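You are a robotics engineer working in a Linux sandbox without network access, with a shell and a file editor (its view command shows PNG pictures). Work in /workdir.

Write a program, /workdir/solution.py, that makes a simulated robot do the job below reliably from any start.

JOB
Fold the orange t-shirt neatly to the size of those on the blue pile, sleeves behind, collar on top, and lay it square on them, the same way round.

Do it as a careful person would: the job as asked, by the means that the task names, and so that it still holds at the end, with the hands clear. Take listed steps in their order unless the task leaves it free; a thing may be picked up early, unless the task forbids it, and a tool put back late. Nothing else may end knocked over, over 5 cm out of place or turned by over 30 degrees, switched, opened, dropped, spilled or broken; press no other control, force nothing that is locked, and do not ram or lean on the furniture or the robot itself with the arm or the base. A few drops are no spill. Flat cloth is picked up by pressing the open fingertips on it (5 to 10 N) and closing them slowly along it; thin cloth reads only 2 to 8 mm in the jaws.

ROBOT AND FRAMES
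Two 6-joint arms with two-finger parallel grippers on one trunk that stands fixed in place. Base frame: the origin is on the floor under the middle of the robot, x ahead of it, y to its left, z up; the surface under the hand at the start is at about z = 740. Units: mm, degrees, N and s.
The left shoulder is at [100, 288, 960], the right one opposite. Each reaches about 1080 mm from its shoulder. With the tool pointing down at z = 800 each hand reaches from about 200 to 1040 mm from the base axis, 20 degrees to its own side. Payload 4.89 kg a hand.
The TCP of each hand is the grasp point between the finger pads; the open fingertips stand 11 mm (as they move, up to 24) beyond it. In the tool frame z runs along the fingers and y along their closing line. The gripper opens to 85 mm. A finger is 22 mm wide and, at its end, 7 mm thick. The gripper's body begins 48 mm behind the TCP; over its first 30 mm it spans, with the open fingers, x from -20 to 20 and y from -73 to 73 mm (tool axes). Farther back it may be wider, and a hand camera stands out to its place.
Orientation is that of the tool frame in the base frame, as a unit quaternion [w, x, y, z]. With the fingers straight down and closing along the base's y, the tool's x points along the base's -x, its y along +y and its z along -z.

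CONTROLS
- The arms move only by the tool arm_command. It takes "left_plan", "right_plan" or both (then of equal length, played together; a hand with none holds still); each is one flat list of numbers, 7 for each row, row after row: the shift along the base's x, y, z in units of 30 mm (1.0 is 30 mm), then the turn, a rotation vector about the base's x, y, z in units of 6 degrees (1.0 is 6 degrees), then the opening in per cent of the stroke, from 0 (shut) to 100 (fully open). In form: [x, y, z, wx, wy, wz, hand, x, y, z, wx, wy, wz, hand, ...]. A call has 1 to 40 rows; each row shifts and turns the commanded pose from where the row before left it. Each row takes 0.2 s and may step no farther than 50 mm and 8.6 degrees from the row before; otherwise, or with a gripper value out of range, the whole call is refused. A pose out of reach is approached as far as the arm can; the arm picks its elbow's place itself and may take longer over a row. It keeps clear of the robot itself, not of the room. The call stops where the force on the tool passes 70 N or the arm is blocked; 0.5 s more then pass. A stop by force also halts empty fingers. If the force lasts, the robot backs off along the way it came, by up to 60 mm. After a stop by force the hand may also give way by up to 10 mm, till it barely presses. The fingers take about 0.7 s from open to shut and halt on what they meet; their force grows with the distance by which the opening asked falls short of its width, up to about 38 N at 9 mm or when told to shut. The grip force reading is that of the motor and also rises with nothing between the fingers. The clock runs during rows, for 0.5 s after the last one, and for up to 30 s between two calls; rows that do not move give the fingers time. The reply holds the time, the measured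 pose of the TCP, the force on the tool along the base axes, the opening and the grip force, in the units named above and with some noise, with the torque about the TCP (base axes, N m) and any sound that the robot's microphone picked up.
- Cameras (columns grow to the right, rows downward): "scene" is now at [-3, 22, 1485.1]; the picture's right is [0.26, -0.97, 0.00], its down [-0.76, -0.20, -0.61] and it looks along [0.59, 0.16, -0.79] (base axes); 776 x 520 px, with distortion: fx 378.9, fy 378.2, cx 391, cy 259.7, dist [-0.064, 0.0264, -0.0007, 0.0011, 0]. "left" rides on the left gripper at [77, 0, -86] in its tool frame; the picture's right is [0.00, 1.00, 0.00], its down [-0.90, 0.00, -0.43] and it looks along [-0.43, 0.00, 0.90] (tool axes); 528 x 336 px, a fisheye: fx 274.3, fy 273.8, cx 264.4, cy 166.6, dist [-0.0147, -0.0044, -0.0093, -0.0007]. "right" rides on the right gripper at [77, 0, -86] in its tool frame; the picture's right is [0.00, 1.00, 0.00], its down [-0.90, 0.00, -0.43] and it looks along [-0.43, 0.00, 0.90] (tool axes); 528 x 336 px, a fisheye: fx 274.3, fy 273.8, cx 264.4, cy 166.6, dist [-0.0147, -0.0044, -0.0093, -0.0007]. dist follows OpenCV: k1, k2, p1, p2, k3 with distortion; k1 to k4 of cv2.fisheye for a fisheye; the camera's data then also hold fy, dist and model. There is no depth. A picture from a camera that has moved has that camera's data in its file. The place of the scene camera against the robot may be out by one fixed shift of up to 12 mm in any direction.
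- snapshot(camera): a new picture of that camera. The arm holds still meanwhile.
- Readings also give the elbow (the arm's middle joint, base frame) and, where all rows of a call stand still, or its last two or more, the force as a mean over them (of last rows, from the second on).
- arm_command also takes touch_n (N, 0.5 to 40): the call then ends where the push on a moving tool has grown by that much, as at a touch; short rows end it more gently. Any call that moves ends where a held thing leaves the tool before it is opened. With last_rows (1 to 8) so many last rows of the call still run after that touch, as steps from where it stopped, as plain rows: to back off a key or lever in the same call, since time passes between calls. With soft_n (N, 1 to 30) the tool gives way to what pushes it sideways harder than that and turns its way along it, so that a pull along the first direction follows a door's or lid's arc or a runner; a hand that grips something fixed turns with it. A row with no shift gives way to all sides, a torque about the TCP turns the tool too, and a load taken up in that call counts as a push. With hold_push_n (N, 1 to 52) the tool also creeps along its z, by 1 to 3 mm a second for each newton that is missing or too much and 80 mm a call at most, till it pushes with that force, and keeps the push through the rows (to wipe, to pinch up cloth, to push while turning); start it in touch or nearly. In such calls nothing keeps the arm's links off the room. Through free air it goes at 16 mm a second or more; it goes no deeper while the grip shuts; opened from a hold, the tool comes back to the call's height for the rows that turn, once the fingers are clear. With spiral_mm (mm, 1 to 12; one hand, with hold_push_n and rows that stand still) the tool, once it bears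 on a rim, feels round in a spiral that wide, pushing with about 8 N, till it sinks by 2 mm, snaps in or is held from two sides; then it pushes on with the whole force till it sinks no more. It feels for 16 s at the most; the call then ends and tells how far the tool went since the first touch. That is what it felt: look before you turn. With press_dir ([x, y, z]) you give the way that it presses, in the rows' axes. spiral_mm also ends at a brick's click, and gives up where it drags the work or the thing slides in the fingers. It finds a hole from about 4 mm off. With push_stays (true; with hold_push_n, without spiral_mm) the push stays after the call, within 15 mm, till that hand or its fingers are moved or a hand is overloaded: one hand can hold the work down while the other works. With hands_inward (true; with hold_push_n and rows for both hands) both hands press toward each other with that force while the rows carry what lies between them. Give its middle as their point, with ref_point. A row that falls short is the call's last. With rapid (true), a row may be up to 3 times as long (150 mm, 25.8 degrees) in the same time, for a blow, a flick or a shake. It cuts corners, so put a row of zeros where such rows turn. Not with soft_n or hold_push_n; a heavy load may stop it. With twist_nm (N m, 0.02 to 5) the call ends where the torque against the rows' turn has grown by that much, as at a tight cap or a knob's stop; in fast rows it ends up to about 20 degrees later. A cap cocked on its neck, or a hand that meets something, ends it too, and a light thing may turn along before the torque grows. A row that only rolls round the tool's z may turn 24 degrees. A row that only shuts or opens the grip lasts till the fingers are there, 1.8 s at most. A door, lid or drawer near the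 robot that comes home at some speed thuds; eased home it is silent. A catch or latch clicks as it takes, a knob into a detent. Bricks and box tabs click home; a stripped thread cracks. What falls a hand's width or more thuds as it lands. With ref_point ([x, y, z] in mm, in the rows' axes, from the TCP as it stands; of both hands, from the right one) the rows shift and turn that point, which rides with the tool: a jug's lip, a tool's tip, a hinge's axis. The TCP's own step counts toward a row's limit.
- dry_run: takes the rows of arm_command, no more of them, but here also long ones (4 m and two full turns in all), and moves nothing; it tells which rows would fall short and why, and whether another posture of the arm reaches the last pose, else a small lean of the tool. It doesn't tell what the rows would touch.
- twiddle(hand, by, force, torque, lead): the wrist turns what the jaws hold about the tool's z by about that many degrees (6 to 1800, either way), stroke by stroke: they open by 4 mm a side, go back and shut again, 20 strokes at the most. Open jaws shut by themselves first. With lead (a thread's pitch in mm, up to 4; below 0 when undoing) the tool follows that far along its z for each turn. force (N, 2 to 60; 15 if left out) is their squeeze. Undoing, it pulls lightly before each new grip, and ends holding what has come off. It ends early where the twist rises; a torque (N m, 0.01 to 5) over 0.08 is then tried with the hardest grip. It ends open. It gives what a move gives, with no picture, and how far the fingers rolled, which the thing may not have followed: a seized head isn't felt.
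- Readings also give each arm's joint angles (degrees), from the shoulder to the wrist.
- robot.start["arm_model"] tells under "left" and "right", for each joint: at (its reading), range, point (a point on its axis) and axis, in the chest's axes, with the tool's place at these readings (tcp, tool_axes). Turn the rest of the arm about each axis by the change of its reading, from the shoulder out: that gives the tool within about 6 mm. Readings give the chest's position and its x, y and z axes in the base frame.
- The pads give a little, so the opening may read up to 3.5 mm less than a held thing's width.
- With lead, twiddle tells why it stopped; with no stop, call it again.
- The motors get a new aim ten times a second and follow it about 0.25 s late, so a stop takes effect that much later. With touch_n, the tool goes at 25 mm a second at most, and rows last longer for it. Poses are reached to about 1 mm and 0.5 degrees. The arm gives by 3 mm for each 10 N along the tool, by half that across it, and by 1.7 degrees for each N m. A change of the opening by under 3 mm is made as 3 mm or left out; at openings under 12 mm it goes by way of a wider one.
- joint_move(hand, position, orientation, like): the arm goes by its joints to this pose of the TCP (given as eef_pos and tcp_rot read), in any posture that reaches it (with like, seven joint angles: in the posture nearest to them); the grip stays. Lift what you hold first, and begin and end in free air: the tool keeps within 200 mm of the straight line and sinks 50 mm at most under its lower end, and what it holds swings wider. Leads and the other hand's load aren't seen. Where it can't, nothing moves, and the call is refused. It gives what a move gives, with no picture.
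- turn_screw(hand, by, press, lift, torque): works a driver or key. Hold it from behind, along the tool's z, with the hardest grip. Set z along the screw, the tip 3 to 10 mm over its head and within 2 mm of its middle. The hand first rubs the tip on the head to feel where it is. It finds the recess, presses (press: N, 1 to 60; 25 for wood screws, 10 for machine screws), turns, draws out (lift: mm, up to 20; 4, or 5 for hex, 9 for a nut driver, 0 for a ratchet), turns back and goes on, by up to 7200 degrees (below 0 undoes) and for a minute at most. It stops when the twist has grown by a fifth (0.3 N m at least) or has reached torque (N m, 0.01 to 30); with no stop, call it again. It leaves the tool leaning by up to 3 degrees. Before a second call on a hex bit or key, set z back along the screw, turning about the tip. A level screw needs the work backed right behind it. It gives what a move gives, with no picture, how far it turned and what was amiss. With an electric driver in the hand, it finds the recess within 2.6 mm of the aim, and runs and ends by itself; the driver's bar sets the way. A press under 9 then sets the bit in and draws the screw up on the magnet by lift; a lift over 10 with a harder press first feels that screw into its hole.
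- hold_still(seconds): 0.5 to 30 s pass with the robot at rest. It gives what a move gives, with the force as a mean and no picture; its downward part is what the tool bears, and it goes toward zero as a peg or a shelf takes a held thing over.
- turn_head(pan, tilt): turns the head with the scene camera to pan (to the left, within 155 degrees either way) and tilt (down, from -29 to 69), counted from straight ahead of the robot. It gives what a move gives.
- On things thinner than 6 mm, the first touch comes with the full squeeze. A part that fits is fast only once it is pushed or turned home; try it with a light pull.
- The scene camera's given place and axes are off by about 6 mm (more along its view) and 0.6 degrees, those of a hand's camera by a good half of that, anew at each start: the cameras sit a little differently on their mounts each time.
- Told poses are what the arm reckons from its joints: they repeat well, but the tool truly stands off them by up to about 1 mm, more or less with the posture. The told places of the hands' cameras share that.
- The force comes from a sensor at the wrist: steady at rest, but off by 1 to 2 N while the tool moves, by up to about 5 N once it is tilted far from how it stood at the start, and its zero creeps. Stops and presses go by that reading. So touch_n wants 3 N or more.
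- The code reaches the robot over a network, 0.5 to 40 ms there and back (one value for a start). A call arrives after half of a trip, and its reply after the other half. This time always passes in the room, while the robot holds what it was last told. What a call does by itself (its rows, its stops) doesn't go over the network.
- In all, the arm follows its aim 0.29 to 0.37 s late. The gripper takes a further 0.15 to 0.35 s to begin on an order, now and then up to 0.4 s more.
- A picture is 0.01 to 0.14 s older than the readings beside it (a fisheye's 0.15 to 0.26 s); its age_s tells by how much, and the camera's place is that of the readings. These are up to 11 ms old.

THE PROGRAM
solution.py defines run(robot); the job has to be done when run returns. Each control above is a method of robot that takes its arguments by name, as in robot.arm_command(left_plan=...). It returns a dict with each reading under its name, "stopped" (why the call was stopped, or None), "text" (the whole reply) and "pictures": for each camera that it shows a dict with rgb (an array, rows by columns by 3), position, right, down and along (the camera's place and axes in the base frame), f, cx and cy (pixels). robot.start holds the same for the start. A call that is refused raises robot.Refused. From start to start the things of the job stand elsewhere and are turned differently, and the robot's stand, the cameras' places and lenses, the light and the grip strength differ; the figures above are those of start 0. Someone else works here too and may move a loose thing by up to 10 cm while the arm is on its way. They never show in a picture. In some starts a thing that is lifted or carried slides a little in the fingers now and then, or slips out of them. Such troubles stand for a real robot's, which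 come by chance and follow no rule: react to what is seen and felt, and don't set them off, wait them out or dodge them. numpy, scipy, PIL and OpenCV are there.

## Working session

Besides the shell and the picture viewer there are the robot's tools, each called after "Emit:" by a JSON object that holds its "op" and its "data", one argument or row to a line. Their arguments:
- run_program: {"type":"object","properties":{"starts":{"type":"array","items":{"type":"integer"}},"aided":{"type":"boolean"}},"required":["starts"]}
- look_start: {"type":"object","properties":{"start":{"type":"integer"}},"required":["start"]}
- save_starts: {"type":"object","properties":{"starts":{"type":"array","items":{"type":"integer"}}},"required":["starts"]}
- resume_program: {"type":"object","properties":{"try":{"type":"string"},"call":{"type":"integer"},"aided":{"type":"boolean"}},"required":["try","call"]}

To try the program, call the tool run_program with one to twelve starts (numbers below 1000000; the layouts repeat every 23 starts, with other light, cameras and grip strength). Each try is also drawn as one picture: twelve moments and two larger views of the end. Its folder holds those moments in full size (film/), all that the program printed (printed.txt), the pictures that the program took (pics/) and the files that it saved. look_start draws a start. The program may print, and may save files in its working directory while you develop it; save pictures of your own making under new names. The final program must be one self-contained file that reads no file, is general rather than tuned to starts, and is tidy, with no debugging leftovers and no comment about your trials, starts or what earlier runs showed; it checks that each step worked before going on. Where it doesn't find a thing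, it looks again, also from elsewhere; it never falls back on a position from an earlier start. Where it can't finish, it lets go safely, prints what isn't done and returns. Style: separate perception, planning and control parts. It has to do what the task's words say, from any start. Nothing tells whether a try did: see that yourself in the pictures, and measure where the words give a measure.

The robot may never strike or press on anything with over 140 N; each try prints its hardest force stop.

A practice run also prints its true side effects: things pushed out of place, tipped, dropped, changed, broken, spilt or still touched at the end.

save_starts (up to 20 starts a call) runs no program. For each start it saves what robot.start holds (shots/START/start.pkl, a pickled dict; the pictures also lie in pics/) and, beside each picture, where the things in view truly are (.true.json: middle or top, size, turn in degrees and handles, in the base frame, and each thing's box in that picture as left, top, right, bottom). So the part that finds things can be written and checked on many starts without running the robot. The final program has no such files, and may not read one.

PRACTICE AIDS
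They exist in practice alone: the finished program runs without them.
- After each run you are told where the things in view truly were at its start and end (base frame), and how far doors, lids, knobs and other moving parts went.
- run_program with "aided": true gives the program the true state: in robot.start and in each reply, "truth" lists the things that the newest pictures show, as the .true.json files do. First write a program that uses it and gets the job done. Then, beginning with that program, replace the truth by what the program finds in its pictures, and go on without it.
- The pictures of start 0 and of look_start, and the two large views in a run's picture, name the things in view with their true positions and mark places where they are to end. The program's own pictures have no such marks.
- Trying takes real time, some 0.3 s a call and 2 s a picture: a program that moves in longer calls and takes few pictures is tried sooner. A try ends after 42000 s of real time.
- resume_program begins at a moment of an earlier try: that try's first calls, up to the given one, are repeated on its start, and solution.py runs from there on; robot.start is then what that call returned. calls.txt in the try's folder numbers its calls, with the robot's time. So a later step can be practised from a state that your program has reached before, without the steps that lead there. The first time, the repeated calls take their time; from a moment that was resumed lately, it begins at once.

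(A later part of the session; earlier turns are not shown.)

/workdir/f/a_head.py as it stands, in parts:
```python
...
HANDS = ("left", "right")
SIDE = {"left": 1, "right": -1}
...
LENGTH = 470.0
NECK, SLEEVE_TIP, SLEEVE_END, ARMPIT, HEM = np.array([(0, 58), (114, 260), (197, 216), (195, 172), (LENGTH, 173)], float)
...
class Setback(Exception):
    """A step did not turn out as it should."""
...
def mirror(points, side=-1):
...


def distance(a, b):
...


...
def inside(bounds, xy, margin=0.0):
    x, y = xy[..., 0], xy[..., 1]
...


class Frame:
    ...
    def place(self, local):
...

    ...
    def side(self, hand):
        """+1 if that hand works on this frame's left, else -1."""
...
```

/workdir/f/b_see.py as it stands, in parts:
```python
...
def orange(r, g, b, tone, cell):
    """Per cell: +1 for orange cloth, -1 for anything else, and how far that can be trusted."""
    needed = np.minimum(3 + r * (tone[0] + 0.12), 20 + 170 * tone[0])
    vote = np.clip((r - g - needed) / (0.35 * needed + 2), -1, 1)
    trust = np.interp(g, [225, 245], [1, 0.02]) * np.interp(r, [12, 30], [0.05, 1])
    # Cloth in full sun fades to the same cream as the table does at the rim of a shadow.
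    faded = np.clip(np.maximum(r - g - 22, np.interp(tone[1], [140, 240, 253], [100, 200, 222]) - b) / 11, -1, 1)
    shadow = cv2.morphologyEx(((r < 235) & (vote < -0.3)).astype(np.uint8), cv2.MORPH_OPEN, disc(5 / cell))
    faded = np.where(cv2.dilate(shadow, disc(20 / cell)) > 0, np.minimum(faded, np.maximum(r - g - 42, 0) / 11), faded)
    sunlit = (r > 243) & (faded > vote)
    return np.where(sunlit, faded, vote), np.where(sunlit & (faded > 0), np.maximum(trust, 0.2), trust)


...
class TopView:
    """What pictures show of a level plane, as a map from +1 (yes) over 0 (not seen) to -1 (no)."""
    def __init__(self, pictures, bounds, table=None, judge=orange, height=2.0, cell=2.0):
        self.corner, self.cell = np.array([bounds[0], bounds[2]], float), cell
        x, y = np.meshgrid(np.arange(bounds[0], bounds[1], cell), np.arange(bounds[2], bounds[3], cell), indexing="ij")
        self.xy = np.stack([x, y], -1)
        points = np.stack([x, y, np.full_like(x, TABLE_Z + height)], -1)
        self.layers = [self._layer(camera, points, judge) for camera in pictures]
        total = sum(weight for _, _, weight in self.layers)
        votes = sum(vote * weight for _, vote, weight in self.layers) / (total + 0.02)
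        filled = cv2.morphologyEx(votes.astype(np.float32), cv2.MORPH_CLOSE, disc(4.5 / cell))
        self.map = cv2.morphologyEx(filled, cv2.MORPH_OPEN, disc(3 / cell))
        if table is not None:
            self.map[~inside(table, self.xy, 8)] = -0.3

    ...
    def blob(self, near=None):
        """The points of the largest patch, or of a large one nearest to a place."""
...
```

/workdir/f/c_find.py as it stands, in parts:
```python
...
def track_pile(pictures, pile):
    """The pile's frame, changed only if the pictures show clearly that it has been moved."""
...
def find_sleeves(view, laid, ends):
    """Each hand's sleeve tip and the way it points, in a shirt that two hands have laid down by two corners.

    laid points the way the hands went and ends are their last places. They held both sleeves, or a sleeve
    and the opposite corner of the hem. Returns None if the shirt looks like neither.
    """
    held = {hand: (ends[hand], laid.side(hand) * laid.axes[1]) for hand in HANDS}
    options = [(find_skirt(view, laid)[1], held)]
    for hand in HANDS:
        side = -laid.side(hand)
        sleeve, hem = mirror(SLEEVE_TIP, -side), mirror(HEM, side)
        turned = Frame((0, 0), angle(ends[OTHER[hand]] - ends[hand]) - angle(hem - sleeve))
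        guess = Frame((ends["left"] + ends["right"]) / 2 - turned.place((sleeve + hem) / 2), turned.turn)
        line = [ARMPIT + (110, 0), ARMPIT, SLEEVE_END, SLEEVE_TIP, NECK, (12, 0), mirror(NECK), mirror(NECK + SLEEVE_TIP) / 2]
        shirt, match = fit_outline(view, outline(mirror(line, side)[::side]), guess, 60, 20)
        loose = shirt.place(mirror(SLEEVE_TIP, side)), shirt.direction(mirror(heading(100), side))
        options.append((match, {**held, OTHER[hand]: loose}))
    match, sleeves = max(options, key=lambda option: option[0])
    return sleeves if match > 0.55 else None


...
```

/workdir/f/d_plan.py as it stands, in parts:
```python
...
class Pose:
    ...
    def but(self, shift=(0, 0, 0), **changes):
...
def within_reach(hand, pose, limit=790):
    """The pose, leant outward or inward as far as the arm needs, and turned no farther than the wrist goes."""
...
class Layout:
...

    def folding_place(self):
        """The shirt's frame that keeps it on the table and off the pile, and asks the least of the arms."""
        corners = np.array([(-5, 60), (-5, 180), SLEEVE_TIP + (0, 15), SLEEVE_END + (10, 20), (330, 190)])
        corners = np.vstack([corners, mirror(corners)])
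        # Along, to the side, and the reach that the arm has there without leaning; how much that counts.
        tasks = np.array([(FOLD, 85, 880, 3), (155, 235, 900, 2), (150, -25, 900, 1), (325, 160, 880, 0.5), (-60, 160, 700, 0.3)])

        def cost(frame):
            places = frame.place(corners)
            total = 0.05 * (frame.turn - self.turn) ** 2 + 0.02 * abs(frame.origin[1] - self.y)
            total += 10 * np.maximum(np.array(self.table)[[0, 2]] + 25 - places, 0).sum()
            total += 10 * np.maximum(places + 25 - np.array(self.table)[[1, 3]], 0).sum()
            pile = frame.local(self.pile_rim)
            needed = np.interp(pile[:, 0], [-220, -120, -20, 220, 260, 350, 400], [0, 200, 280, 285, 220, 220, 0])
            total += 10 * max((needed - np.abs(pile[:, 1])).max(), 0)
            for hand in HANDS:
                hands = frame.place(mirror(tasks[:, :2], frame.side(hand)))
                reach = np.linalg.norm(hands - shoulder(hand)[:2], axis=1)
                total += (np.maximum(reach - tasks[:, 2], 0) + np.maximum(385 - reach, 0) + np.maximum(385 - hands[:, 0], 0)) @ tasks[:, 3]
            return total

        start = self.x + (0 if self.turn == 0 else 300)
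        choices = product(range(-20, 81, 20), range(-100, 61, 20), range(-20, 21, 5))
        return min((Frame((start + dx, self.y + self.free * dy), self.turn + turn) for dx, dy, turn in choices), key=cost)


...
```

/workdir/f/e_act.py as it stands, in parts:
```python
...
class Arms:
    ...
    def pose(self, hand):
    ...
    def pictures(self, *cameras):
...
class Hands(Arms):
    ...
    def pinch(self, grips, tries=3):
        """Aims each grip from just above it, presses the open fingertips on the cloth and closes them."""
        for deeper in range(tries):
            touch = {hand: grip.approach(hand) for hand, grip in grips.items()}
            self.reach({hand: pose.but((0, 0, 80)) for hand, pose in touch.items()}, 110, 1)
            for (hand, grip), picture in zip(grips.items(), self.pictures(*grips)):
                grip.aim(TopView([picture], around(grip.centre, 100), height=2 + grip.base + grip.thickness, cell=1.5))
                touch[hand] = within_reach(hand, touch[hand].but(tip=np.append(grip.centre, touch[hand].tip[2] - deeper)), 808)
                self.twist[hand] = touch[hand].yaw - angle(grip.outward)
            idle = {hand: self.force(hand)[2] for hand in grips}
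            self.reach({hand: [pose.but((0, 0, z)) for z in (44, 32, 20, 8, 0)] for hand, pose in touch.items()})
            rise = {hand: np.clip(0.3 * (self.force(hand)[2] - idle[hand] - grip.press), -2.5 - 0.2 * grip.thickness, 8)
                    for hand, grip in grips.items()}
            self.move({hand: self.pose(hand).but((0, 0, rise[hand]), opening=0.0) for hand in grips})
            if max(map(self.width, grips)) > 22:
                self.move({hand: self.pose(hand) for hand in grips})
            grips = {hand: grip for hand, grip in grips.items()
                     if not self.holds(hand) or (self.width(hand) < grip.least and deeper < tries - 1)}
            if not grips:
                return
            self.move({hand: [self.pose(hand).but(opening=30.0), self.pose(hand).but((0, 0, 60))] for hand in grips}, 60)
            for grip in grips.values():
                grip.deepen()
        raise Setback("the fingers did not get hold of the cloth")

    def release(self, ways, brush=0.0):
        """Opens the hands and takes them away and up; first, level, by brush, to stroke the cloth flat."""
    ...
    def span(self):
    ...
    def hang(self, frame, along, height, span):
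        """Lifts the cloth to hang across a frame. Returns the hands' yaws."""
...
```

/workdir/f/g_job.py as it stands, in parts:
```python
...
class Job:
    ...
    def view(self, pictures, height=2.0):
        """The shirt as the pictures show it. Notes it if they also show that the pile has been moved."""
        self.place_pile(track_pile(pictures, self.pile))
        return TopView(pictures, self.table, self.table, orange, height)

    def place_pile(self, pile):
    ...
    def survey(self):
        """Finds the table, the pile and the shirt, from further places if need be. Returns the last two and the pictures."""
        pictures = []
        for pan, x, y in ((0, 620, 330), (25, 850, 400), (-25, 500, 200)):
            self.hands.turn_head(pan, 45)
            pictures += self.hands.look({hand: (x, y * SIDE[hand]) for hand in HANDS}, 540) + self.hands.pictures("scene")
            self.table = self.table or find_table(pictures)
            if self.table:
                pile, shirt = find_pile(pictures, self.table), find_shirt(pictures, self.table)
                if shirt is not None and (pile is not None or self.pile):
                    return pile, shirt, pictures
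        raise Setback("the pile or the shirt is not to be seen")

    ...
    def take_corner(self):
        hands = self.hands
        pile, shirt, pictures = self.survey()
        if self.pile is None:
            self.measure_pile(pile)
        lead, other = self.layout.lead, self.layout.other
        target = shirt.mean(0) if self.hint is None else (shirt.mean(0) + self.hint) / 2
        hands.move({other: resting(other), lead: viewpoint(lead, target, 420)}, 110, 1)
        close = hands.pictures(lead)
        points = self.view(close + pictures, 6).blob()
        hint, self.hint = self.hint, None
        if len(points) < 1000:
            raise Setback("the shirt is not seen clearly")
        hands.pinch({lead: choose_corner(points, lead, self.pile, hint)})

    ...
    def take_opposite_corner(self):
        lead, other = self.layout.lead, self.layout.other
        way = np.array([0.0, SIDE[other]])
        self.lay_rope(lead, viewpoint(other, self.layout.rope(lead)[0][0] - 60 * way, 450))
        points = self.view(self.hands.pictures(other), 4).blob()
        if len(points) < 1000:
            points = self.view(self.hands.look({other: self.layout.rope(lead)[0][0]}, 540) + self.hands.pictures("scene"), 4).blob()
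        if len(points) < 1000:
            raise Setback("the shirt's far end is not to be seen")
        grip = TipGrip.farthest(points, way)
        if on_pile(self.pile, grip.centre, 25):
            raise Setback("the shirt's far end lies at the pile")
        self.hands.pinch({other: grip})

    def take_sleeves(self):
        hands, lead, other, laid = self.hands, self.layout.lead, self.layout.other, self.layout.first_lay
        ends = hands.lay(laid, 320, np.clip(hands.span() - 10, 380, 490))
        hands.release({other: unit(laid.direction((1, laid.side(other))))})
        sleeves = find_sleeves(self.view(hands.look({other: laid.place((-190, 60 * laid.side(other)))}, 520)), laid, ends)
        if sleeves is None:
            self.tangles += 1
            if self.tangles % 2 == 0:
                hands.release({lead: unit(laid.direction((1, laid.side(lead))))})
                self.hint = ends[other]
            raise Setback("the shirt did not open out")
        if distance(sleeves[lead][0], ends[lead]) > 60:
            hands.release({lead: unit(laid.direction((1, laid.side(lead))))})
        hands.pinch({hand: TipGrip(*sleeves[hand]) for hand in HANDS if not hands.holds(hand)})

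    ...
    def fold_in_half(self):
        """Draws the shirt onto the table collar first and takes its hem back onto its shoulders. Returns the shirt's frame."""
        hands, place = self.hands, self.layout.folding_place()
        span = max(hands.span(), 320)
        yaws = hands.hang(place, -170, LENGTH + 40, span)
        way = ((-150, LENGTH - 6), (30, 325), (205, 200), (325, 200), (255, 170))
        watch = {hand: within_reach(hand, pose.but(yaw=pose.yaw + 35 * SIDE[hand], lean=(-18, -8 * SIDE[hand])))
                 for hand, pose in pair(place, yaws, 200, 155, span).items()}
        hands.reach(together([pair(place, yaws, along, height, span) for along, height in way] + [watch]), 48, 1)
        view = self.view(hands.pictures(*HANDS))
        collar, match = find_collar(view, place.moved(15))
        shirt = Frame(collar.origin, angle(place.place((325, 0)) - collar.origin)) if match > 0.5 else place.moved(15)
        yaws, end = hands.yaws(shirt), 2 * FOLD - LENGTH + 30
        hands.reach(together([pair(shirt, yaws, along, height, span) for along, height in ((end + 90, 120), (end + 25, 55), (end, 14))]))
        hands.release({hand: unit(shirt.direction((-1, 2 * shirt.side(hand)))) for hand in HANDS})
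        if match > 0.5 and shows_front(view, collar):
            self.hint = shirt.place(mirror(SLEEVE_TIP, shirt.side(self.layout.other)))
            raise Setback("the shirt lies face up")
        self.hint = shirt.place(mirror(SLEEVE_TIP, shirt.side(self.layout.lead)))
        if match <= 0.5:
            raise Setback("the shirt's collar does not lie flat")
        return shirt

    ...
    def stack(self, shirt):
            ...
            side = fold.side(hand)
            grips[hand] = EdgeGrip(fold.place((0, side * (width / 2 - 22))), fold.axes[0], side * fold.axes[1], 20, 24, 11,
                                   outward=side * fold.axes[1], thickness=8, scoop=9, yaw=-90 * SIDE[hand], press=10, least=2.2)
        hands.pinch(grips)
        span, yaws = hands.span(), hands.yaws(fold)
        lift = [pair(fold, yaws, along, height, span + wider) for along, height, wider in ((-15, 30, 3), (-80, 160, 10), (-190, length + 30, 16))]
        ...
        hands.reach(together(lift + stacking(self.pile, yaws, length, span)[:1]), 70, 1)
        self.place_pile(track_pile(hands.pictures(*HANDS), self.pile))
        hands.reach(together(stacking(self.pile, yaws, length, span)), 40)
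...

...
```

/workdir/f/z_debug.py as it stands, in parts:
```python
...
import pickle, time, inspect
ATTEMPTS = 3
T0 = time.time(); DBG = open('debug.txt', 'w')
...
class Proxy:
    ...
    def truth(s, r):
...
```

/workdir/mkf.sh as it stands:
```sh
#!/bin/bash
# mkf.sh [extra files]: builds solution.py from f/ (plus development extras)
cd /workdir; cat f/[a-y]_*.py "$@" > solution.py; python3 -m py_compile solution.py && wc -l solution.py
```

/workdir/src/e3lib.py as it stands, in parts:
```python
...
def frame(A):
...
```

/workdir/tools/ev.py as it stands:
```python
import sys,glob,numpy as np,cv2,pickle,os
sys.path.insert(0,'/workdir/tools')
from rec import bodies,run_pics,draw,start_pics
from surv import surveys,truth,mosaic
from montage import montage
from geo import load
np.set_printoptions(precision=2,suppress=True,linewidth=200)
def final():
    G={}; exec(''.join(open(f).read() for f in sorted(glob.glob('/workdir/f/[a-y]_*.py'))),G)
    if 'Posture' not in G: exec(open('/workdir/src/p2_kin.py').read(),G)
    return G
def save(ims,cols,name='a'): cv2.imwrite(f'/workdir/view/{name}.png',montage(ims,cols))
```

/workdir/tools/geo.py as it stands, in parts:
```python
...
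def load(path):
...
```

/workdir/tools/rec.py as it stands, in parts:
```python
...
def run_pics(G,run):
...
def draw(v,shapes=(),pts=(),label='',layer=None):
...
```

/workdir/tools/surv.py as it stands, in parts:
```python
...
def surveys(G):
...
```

```bash
cd /workdir && python3 - <<'E'
def sub(f,a,b):
    s=open(f).read(); assert s.count(a)==1,(f,a,s.count(a)); open(f,'w').write(s.replace(a,b))
sub('f/d_plan.py','''    def folding_place(self):
''','''    def landing(self, place):
        """How far short of a place the hanging shirt can be set down, to be drawn from there over the table."""
        way = np.arange(-170, -19, 10)
        ends = (place.place(np.column_stack([way, np.full_like(way, side)])) for side in (-150, 150))
        return min(way[np.all([inside(self.table, end, 15) for end in ends], 0)], default=-20)

    def folding_place(self):
''')
sub('f/d_plan.py',"total = 0.05 * (frame.turn - self.turn) ** 2 + 0.02 * abs(frame.origin[1] - self.y)",
"total = 0.05 * (frame.turn - self.turn) ** 2 + 0.02 * abs(frame.origin[1] - self.y) + 1.5 * self.landing(frame)")
sub('f/d_plan.py',"product(range(-20, 81, 20), range(-100, 61, 20), range(-20, 21, 5))","product(range(-20, 181, 20), range(-100, 61, 20), range(-20, 21, 5))")
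sub('f/g_job.py','''        span = max(hands.span(), 320)
        yaws = hands.hang(place, -170, LENGTH + 40, span)
        way = ((-150, LENGTH - 6), (30, 325), (205, 200), (325, 200), (255, 170))
        watch = {hand: within_reach(hand, pose.but(yaw=pose.yaw + 35 * SIDE[hand], lean=(-18, -8 * SIDE[hand])))
''','''        span, start = max(hands.span(), 320), self.layout.landing(place)
        yaws = hands.hang(place, start, LENGTH + 40, span)
        way = ((start + 20, LENGTH - 6), (start + 200, 325), (min(start + 375, 315), 200), (325, 200), (255, 170))
        watch = {hand: within_reach(hand, pose.but(yaw=pose.yaw - 62 * place.side(hand), lean=(-9, -8 * SIDE[hand])))
''')
sub('f/g_job.py','''        close = hands.pictures(lead)
        points = self.view(close + pictures, 6).blob()
''','''        points = self.view(hands.pictures(lead), 6).blob()
''')
sub('f/g_job.py',"pile, shirt, pictures = self.survey()","pile, shirt = self.survey()")
sub('f/g_job.py',"""Returns the last two and the pictures.""","""Returns the last two.""")
sub('f/g_job.py',"""                if shirt is not None and (pile is not None or self.pile):
                    return pile, shirt, pictures
""","""                if shirt is not None and (pile is not None or self.pile):
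                    return pile, shirt
""")
sub('f/g_job.py','''            raise Setback("the shirt's far end lies at the pile")
''','''            raise Setback("the shirt's far end lies at the pile")
        if distance(grip.centre, self.hands.pose(lead).tip) < 370:
            self.hands.release({lead: -way})
            self.hint = grip.centre
            raise Setback("the shirt hung doubled")
''')
sub('f/g_job.py',"np.clip(hands.span() - 10, 380, 490)","min(hands.span() - 10, 490)")
sub('f/e_act.py',"max(map(self.width, grips)) > 22","max(map(self.width, grips)) > 13")
E
cat /tmp/c8.py; grep -n "find_sleeves\|take_sleeves/lay" runs/016*/debug.txt | cut -c1-220
```

```text
import sys; sys.path.insert(0,'/workdir/tools')
from ev import *
G=final(); F=G['Frame']; ims=[]
fo=G['fit_outline']; rec=[]
def spy(v,shape,*a):
    f,s=fo(v,shape,*a); rec.append((f.place(shape[0]),s)); return f,s
G['fit_outline']=spy
def ends(run,n):
    log=pickle.load(open(f'/workdir/runs/{run}/log.pkl','rb')); e=[x for x in log[:n] if 'snap' not in x and x['left_eef_pos'][2]<790 and x['right_eef_pos'][2]<790][-1]
    return {h:np.array(e[h+'_eef_pos'][:2]) for h in ('left','right')}
for run,pic,n,turn in [('007_start5',['031_right'],25,180),('007_start13',['029_right'],23,180),('006_start5',['031_right'],25,0),('006_start13',['030_right'],24,0),
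    ('007_start5',['046_left','047_right'],38,0),('007_start13',['045_left','046_right'],37,0),('006_start5',['046_left','047_right'],38,180),('006_start13',['044_left','045_right'],37,180)]:
    P=run_pics(G,run); e=ends(run,n); mid=(e['left']+e['right'])/2; pics=[P[p] for p in pic]
    table=(347,1157,-696,699) if run.endswith('t5') else (400,1200,-759,642)
    v=G['TopView'](pics,table,table); rec.clear()
    c=v.blob().mean(0); turn=0 if c[0]<mid[0] else 180
    r=G['find_sleeves'](v,F(mid,turn),e); sc=[round(s,2) for _,s in rec]; print(run,pic,turn,sc)
    ims.append(draw(v,[rec[int(np.argmax(sc))][0]],[p for p,_ in r.values()] if r else [],label=f'{run} {sc}')[:,60:560])
save(ims,3)
runs/016_start13/debug.txt:25:#24 take_sleeves/lay t34.9 W684  | [428,293,754] y-90 l0 F[0.7,-0.8,0.2] w6.5 | [429,-161,754] y90 l0 F[0.6,0.6,0.3] w4.0
runs/016_start13/debug.txt:30:      find_sleeves {l:([428.4,293.5],[0.0,1.0]),r:([428.7,-161.3],[-0.0,-1.0])}
runs/016_start8/debug.txt:26:#24 take_sleeves/lay t34.4 W630  | [774,153,754] y-90 l0 F[-0.8,-2.9,0.0] w6.4 | [775,-320,754] y-90 l0 F[-0.7,2.3,0.5] w3.6
runs/016_start8/debug.txt:31:      find_sleeves {l:([774.3,152.7],[0.0,1.0]),r:([774.7,-320.0],[-0.0,-1.0])}
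runs/016_start8/debug.txt:89:#85 take_sleeves/lay t123.0 W2500  | [775,173,754] y-90 l0 F[-0.7,-1.0,1.2] w4.0 | [774,-340,754] y-90 l0 F[-0.2,1.5,0.7] w4.0
runs/016_start8/debug.txt:94:      find_sleeves {l:([774.6,173.0],[0.0,1.0]),r:([774.3,-339.9],[-0.0,-1.0])}
runs/016_start8/debug.txt:157:#150 take_sleeves/lay t212.9 W4072  | [775,131,754] y-90 l0 F[-0.6,-0.5,-0.2] w3.6 | [775,-298,753] y-90 l0 F[0.1,0.3,0.9] w4.0
runs/016_start8/debug.txt:162:      find_sleeves None
```

```bash
cd /workdir && python3 - <<'E'
def sub(f,a,b):
    s=open(f).read(); assert s.count(a)==1,(f,a,s.count(a)); open(f,'w').write(s.replace(a,b))
sub('f/g_job.py','''        self.place_pile(track_pile(pictures, self.pile))
        return TopView(pictures, self.table, self.table, orange, height)
''','''        self.follow_pile(pictures)
        return TopView(pictures, self.table, self.table, orange, height)

    def follow_pile(self, pictures):
        if self.pile:
            self.place_pile(track_pile(pictures, self.pile))
''')
sub('f/g_job.py',"""                    return pile, shirt
""","""                    self.follow_pile(pictures)
                    return pile, shirt
""")
sub('f/g_job.py',"self.place_pile(track_pile(hands.pictures(*HANDS), self.pile))","self.follow_pile(hands.pictures(*HANDS))")
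E
cat > /tmp/c9.py <<'E'
import sys,re; sys.path.insert(0,'/workdir/tools')
from ev import *
G=final(); F=G['Frame']; ims=[]
fo=G['fit_outline']; rec=[]
def spy(v,shape,*a):
    f,s=fo(v,shape,*a); rec.append((f.place(shape[0]),s)); return f,s
G['fit_outline']=spy
for run in sys.argv[1:]:
    P=list(run_pics(G,run).values()); log=pickle.load(open(f'/workdir/runs/{run}/log.pkl','rb')); ks=[i+1 for i,l in enumerate(log) if 'snap' in l]
    txt=open(f'/workdir/runs/{run}/debug.txt').read(); table=[float(x) for x in re.search(r'find_table \((.*)\)',txt)[1].split(',')]
    for m in re.finditer(r'#(\d+) take_sleeves/lay ',txt):
        n=int(m[1]); e={h:np.array(log[n-1][h+'_eef_pos'][:2]) for h in ('left','right')}; mid=(e['left']+e['right'])/2
        later=[k for k in ks if n<k<n+5]
        if not later: continue
        p=P[ks.index(later[0])]; v=G['TopView']([p],table,table); rec.clear(); c=v.blob().mean(0); turn=0 if c[0]<mid[0] else 180
        r=G['find_sleeves'](v,F(mid,turn),e); sc=[round(s,2) for _,s in rec]
        w=G['TopView']([p],G['around'](c,330),table,cell=1.7)
        ims.append(draw(w,[rec[int(np.argmax(sc))][0]],[p for p,_ in r.values()] if r else [],label=f'{run[4:]} #{n} {sc}',layer=0))
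save(ims,4)
E
python3 /tmp/c9.py 021_start27 021_start30 016_start8 016_start13
```

```text
(no output)
```

View /workdir/view/a.png

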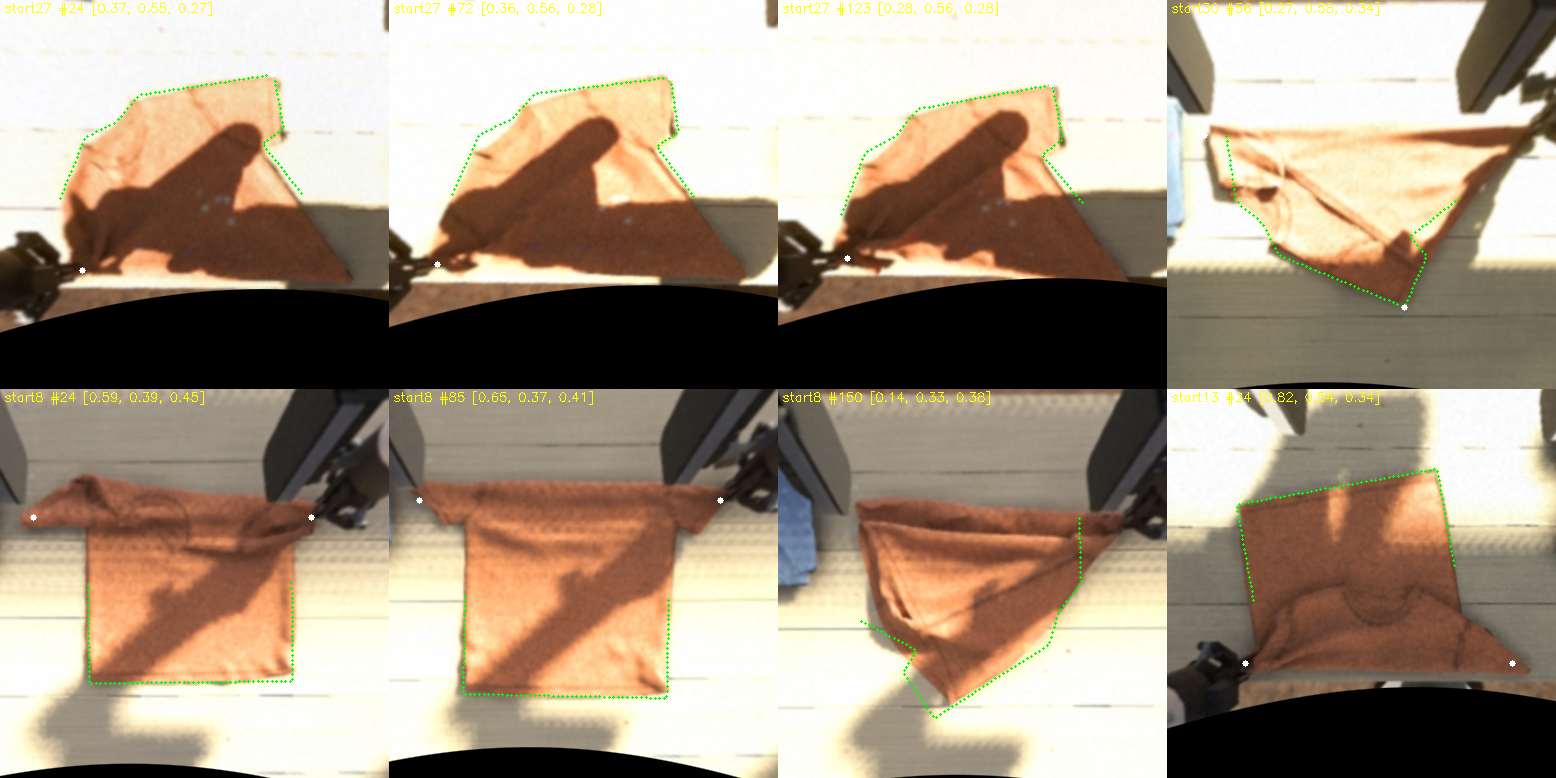

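```bash
cd /workdir && python3 - <<'E'
def sub(f,a,b):
    s=open(f).read(); assert s.count(a)==1,(f,a,s.count(a)); open(f,'w').write(s.replace(a,b))
sub('f/b_see.py',"""        total = sum(weight for _, _, weight in self.layers)
        votes = sum(vote * weight for _, vote, weight in self.layers) / (total + 0.02)
""","""        total = sum(weight for _, _, weight in self.layers)
        votes = sum(vote * weight for _, vote, weight in self.layers) / (total + 0.002)
""")
sub('f/b_see.py',"""    return np.where(sunlit, faded, vote), np.where(sunlit & (faded > 0), np.maximum(trust, 0.2), trust)
""","""    vote = np.maximum(np.where(sunlit, faded, vote), np.interp(g, [235, 250], [-1, -0.7]))
    return vote, np.where(sunlit & (faded > 0), np.maximum(trust, 0.2), trust)
""")
sub('f/c_find.py',"NECK, (12, 0), mirror(NECK), mirror(NECK + SLEEVE_TIP) / 2]","NECK, (12, 0), mirror(NECK)]")
sub('f/c_find.py',"ARMPIT + (110, 0)","ARMPIT + (90, 0)")
E
python3 /tmp/c9.py 021_start27 021_start30 016_start8 016_start13; cp view/a.png view/b.png
cat > /tmp/p1.py <<'E'
import sys; sys.path.insert(0,'/workdir/tools')
from ev import *
G=final()
fo=G['fit_outline']; rec=[]
def spy(v,shape,*a):
    f,s=fo(v,shape,*a); rec.append(s); return f,s
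G['fit_outline']=spy
for n,p in surveys(G).items():
    sh,pl=truth(p); t=G['find_table'](p[:3]); q=G['find_pile'](p[:3],t); s=G['find_shirt'](p[:3],t)
    k=4 if sh['centre'][1]>pl['centre'][1] else 3; rec.clear(); m=G['measure_pile'](p[k],q); sc=max(rec)
    tr=G['track_pile'](p[:3],m) if m else None
    print(n,np.round(t).astype(int),(q-pl['centre'][:2]).round(),(s.mean(0)-sh['centre'][:2]).round(),len(s)*9,m and ((m.origin-pl['centre'][:2]).round(),round(G['wrap'](m.turn-pl.get('turn',pl.get('yaw',0))+90),1)),round(sc,2),tr is m)
E
python3 /tmp/p1.py
```

```text
0 [ 292 1122 -558  842] [-6. -7.] [ -3. -13.] 33417 (array([-6., -4.]), -1.7) 0.89 True
1 [ 448 1248 -602  798] [-8. -3.] [3. 6.] 39510 (array([-6.,  1.]), -3.4) 0.82 True
2 [ 498 1308 -768  648] [-8.  4.] [13.  5.] 37503 (array([-1., -2.]), -2.1) 0.82 True
3 [ 348 1152 -508  888] [-1. -9.] [-10.   3.] 35100 (array([ 1., -5.]), -2.3) 0.91 True
4 [ 598 1398 -752  638] [-15.   7.] [12. -1.] 36270 (array([-7.,  2.]), -0.3) 0.72 True
5 [ 342 1158 -708  702] [-4. -6.] [-7.  4.] 30564 (array([-5., -3.]), -2.1) 0.92 True
6 [ 448 1272 -798  608] [-5.  2.] [-0. 17.] 33921 (array([-3., -1.]), -1.1) 0.86 True
7 [ 208 1012 -668  758] [-6. -4.] [25. -2.] 41805 (array([-3.,  6.]), -2.4) 0.86 True
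8 [ 208  998 -758  648] [-5. -1.] [26. -8.] 39501 (array([ 3., -0.]), -0.8) 0.9 True
9 [ 498 1332 -762  648] [-4.  0.] [25. -7.] 44046 (array([ 2., -8.]), -2.2) 0.89 True
10 [ 202  992 -852  568] [-12.  -1.] [ 11. -10.] 37602 (array([-11.,   6.]), -1.6) 0.93 True
11 [ 398 1208 -752  652] [-1. -3.] [-2.  6.] 31905 (array([-1., -3.]), -0.2) 0.84 True
12 [ 248 1068 -502  898] [ 5. -6.] [ 8. 22.] 42156 (array([ 2., -2.]), -1.5) 0.85 True
13 [ 398 1212 -738  668] [-6.  1.] [-2.  4.] 33957 (array([-2.,  1.]), -0.7) 0.86 True
14 [ 298 1112 -748  658] [-5. -0.] [-7.  6.] 30555 (array([-6., -0.]), -1.7) 0.9 True
15 [ 198  998 -858  552] [0. 1.] [-12.  12.] 33201 (array([-1.,  1.]), -1.5) 0.88 True
16 [ 248 1058 -712  702] [-6. -6.] [-11.   3.] 35262 (array([-5., -8.]), -0.7) 0.88 True
17 [ 352 1168 -708  702] [ -3. -10.] [-2.  4.] 32094 (array([-5., -5.]), -1.8) 0.91 True
18 [ 148  998 -652  752] [-11.  -1.] [16. -1.] 38484 (array([-4.,  1.]), -2.3) 0.84 True
19 [ 652 1452 -658  748] [-13. -10.] [11. -4.] 35514 (array([-3., -8.]), -1.8) 0.68 True
20 [ 258 1048 -602  808] [-8. -2.] [27. -3.] 44055 (array([-2., -0.]), -1.7) 0.88 True
22 [ 548 1372 -608  808] [-9. -7.] [ 4. -2.] 32814 (array([-4., -5.]), -1.7) 0.89 True
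```

View /workdir/view/b.png

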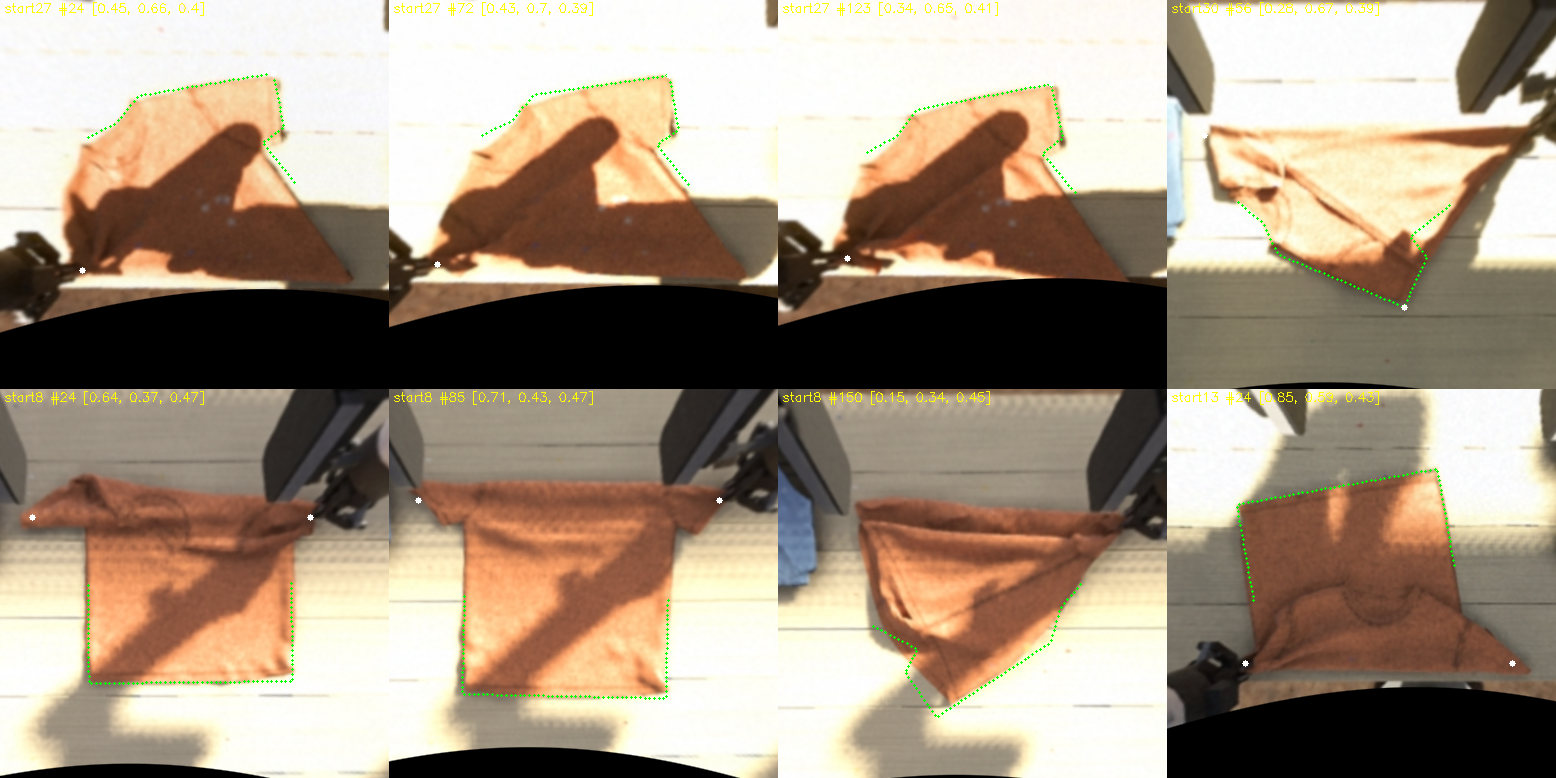

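```bash
cd /workdir && sed -i 's/^ATTEMPTS = 3/ATTEMPTS = 2/' f/z_debug.py && ./mkf.sh && cat > /tmp/fp.py <<'E'
import sys; sys.path.insert(0,'/workdir/tools')
from ev import *
G=final()
for n,p in surveys(G).items():
    sh,pl=truth(p); t=G['find_table'](p[:3]); L=G['Layout'](t,G['Frame'](pl['centre'],pl['turn']-90)); f=L.folding_place()
    print(n,'near',round(t[0]),f.origin.round(),f.turn,'landing',L.landing(f),end=' | ')
E
python3 /tmp/fp.py; echo; for n in $(seq 0 22); do echo $n; done | xargs -P2 -I{} sh -c 'EASY=1 python3 tools/mock.py {} 2>&1 | grep -v "^The shirt" | tail -3 | cut -c1-170'
```

```text
1224 solution.py

END 0 t106 awake69 pics28 along -168.0 105.0 across -101.0 154.0 neck [-107.  -30.] issues 0 pile moved [0. 0.]
END 1 t105 awake70 pics28 along -105.0 101.0 across -100.0 141.0 neck [-46.  82.] issues 0 pile moved [0. 0.]
END 2 t104 awake69 pics28 along -110.0 109.0 across -114.0 166.0 neck [ 76. -27.] issues 0 pile moved [0. 0.]
END 3 t107 awake71 pics28 along -129.0 64.0 across -152.0 100.0 neck [-61. -62.] issues 0 pile moved [0. 0.]
END 5 t105 awake69 pics28 along -108.0 100.0 across -128.0 123.0 neck [ -9. -90.] issues 0 pile moved [0. 0.]
END 4 t137 awake83 pics29 along -98.0 101.0 across -115.0 138.0 neck [-85.  30.] issues 0 pile moved [-1. -3.]
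END 6 t105 awake69 pics28 along -92.0 104.0 across -151.0 117.0 neck [-32. -37.] issues 0 pile moved [0. 0.]
END 7 t121 awake76 pics29 along -114.0 87.0 across -98.0 126.0 neck [ 84. -94.] issues 0 pile moved [0. 5.]
END 8 t121 awake77 pics29 along -98.0 116.0 across -120.0 106.0 neck [-48.  14.] issues 0 pile moved [-1.  0.]
END 9 t104 awake68 pics28 along -168.0 100.0 across -102.0 103.0 neck [-112.  -38.] issues 0 pile moved [0. 0.]
END 10 t107 awake70 pics28 along -72.0 115.0 across -112.0 112.0 neck [-54.  -2.] issues 0 pile moved [0. 0.]
END 11 t122 awake77 pics29 along -107.0 110.0 across -98.0 113.0 neck [-68.  35.] issues 0 pile moved [ 0. -2.]
END 12 t107 awake71 pics28 along -124.0 105.0 across -112.0 126.0 neck [-105.   -9.] issues 0 pile moved [0. 0.]
END 13 t105 awake69 pics28 along -113.0 113.0 across -129.0 110.0 neck [-97. -33.] issues 0 pile moved [0. 0.]
END 14 t104 awake67 pics28 along -102.0 111.0 across -106.0 110.0 neck [-47.   7.] issues 0 pile moved [0. 0.]
END 15 t104 awake68 pics28 along -116.0 64.0 across -135.0 108.0 neck [-61. -41.] issues 0 pile moved [0. 0.]
END 16 t105 awake69 pics28 along -70.0 109.0 across -165.0 124.0 neck [  32. -103.] issues 0 pile moved [0. 0.]
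END 17 t104 awake69 pics28 along -129.0 119.0 across -99.0 101.0 neck [ 86. -57.] issues 0 pile moved [0. 0.]
END 18 t121 awake76 pics29 along -54.0 169.0 across -115.0 109.0 neck [ 77. -29.] issues 0 pile moved [ 7. -1.]
END 19 t125 awake79 pics29 along -139.0 94.0 across -145.0 99.0 neck [ -55. -131.] issues 0 pile moved [-0.  2.]
END 20 t124 awake78 pics29 along -113.0 112.0 across -110.0 109.0 neck [-100.   -0.] issues 0 pile moved [-2. -1.]
END 21 t122 awake77 pics29 along -103.0 100.0 across -116.0 121.0 neck [-33.  31.] issues 0 pile moved [-2. -0.]
END 22 t119 awake69 pics29 along -110.0 97.0 across -100.0 100.0 neck [-40.  62.] issues 0 pile moved [ 1. -1.]Traceback (most recent call last):
  File "/tmp/fp.py", line 5, in <module>
    sh,pl=truth(p); t=G['find_table'](p[:3]); L=G['Layout'](t,G['Frame'](pl['centre'],pl['turn']-90)); f=L.folding_place()
                                                                                      ~~^^^^^^^^
KeyError: 'turn'
```

```bash
cd /workdir && sed -i "s/pl\['turn'\]/pl['yaw']/" /tmp/fp.py && python3 /tmp/fp.py; ./mkf.sh f/z_debug.py
```

```text
0 near 292 [465. 319.] -10.0 landing -130 | 1 near 448 [498. 288.] -5.0 landing -20 | 2 near 498 [608.  82.] -5.0 landing -80 | 3 near 348 [425. 338.] -5.0 landing -40 | 4 near 598 [628.  11.] 0.0 landing -20 | 5 near 342 [565. 186.] -10.0 landing -170 | 6 near 448 [598.  71.] 0.0 landing -130 | 7 near 208 [705. -44.] 180.0 landing -170 | 8 near 208 [725. -82.] 180.0 landing -170 | 9 near 498 [608.  68.] 0.0 landing -90 | 10 near 202 [ 725. -295.] 180.0 landing -170 | 11 near 398 [588.  15.] 0.0 landing -170 | 12 near 248 [485. 253.] -5.0 landing -170 | 13 near 398 [588.  72.] 0.0 landing -170 | 14 near 298 [485. 100.] 0.0 landing -170 | 15 near 198 [445.   0.] 0.0 landing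 -170 | 16 near 248 [525. 186.] -5.0 landing -170 | 17 near 352 [565. 173.] -10.0 landing -170 | 18 near 148 [705. -45.] 180.0 landing -170 | 19 near 652 [682. 115.] 0.0 landing -20 | 20 near 258 [705.   0.] 180.0 landing -170 | 22 near 548 [578. 133.] 0.0 landing -20 | 1281 solution.py
```

Emit:
{"op": "run_program", "data": {
  "starts": [26,34],
  "aided": true
}}

```text
start 26: the program ran to its end; ended at 21 s after 23 calls; force stops 0; side effects: none; picture: runs/022_start26/film.png
truly, at the start (base frame, mm): orange t-shirt middle [596.0, 301.0, 770.0], its own corners (two of the hem, then the upper outer ends) [[522.0, 333.0, 742.0], [581.0, 274.0, 745.0], [572.0, 218.0, 741.0], [554.0, 397.0, 741.0]], the middle of its top edge [691.0, 263.0, 749.0], 18% lying open; folded t-shirt middle [650.0, -67.0, 771.0], turned -72.0 degrees; folded t-shirt middle [652.0, -69.0, 750.0], turned -74.0 degrees
truly, at the end (base frame, mm): orange t-shirt middle [596.0, 301.0, 770.0], its own corners (two of the hem, then the upper outer ends) [[522.0, 333.0, 742.0], [581.0, 274.0, 745.0], [572.0, 218.0, 741.0], [554.0, 397.0, 741.0]], the middle of its top edge [691.0, 263.0, 749.0], 18% lying open
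#11 Setback: the cloth's tip is not where it was.
#21 Setback: the cloth's tip is not where it was.
#22 Not done: the shirt does not lie folded on the pile.

start 34: the program ran to its end; ended at 141 s after 94 calls; force stops 0; side effects: none; picture: runs/022_start34/film.png
truly, at the start (base frame, mm): orange t-shirt middle [662.0, 57.0, 770.0], its own corners (two of the hem, then the upper outer ends) [[591.0, 93.0, 742.0], [645.0, 31.0, 745.0], [633.0, -24.0, 741.0], [627.0, 156.0, 741.0]], the middle of its top edge [754.0, 12.0, 749.0], 18% lying open; folded t-shirt middle [717.0, -384.0, 771.0], turned -87.0 degrees; folded t-shirt middle [717.0, -391.0, 750.0], turned -90.0 degrees
truly, at the end (base frame, mm): orange t-shirt middle [698.0, -380.0, 796.0], its own corners (two of the hem, then the upper outer ends) [[788.0, -340.0, 783.0], [799.0, -410.0, 792.0], [725.0, -442.0, 784.0], [685.0, -343.0, 782.0]], the middle of its top edge [825.0, -378.0, 790.0], 27% lying open; folded t-shirt middle [710.0, -375.0, 771.0], turned -85.0 degrees; folded t-shirt middle [715.0, -380.0, 750.0], turned -87.0 degrees
#89 The shirt measures 234 by 223 mm and lies within 10 mm of the pile's edges.
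```

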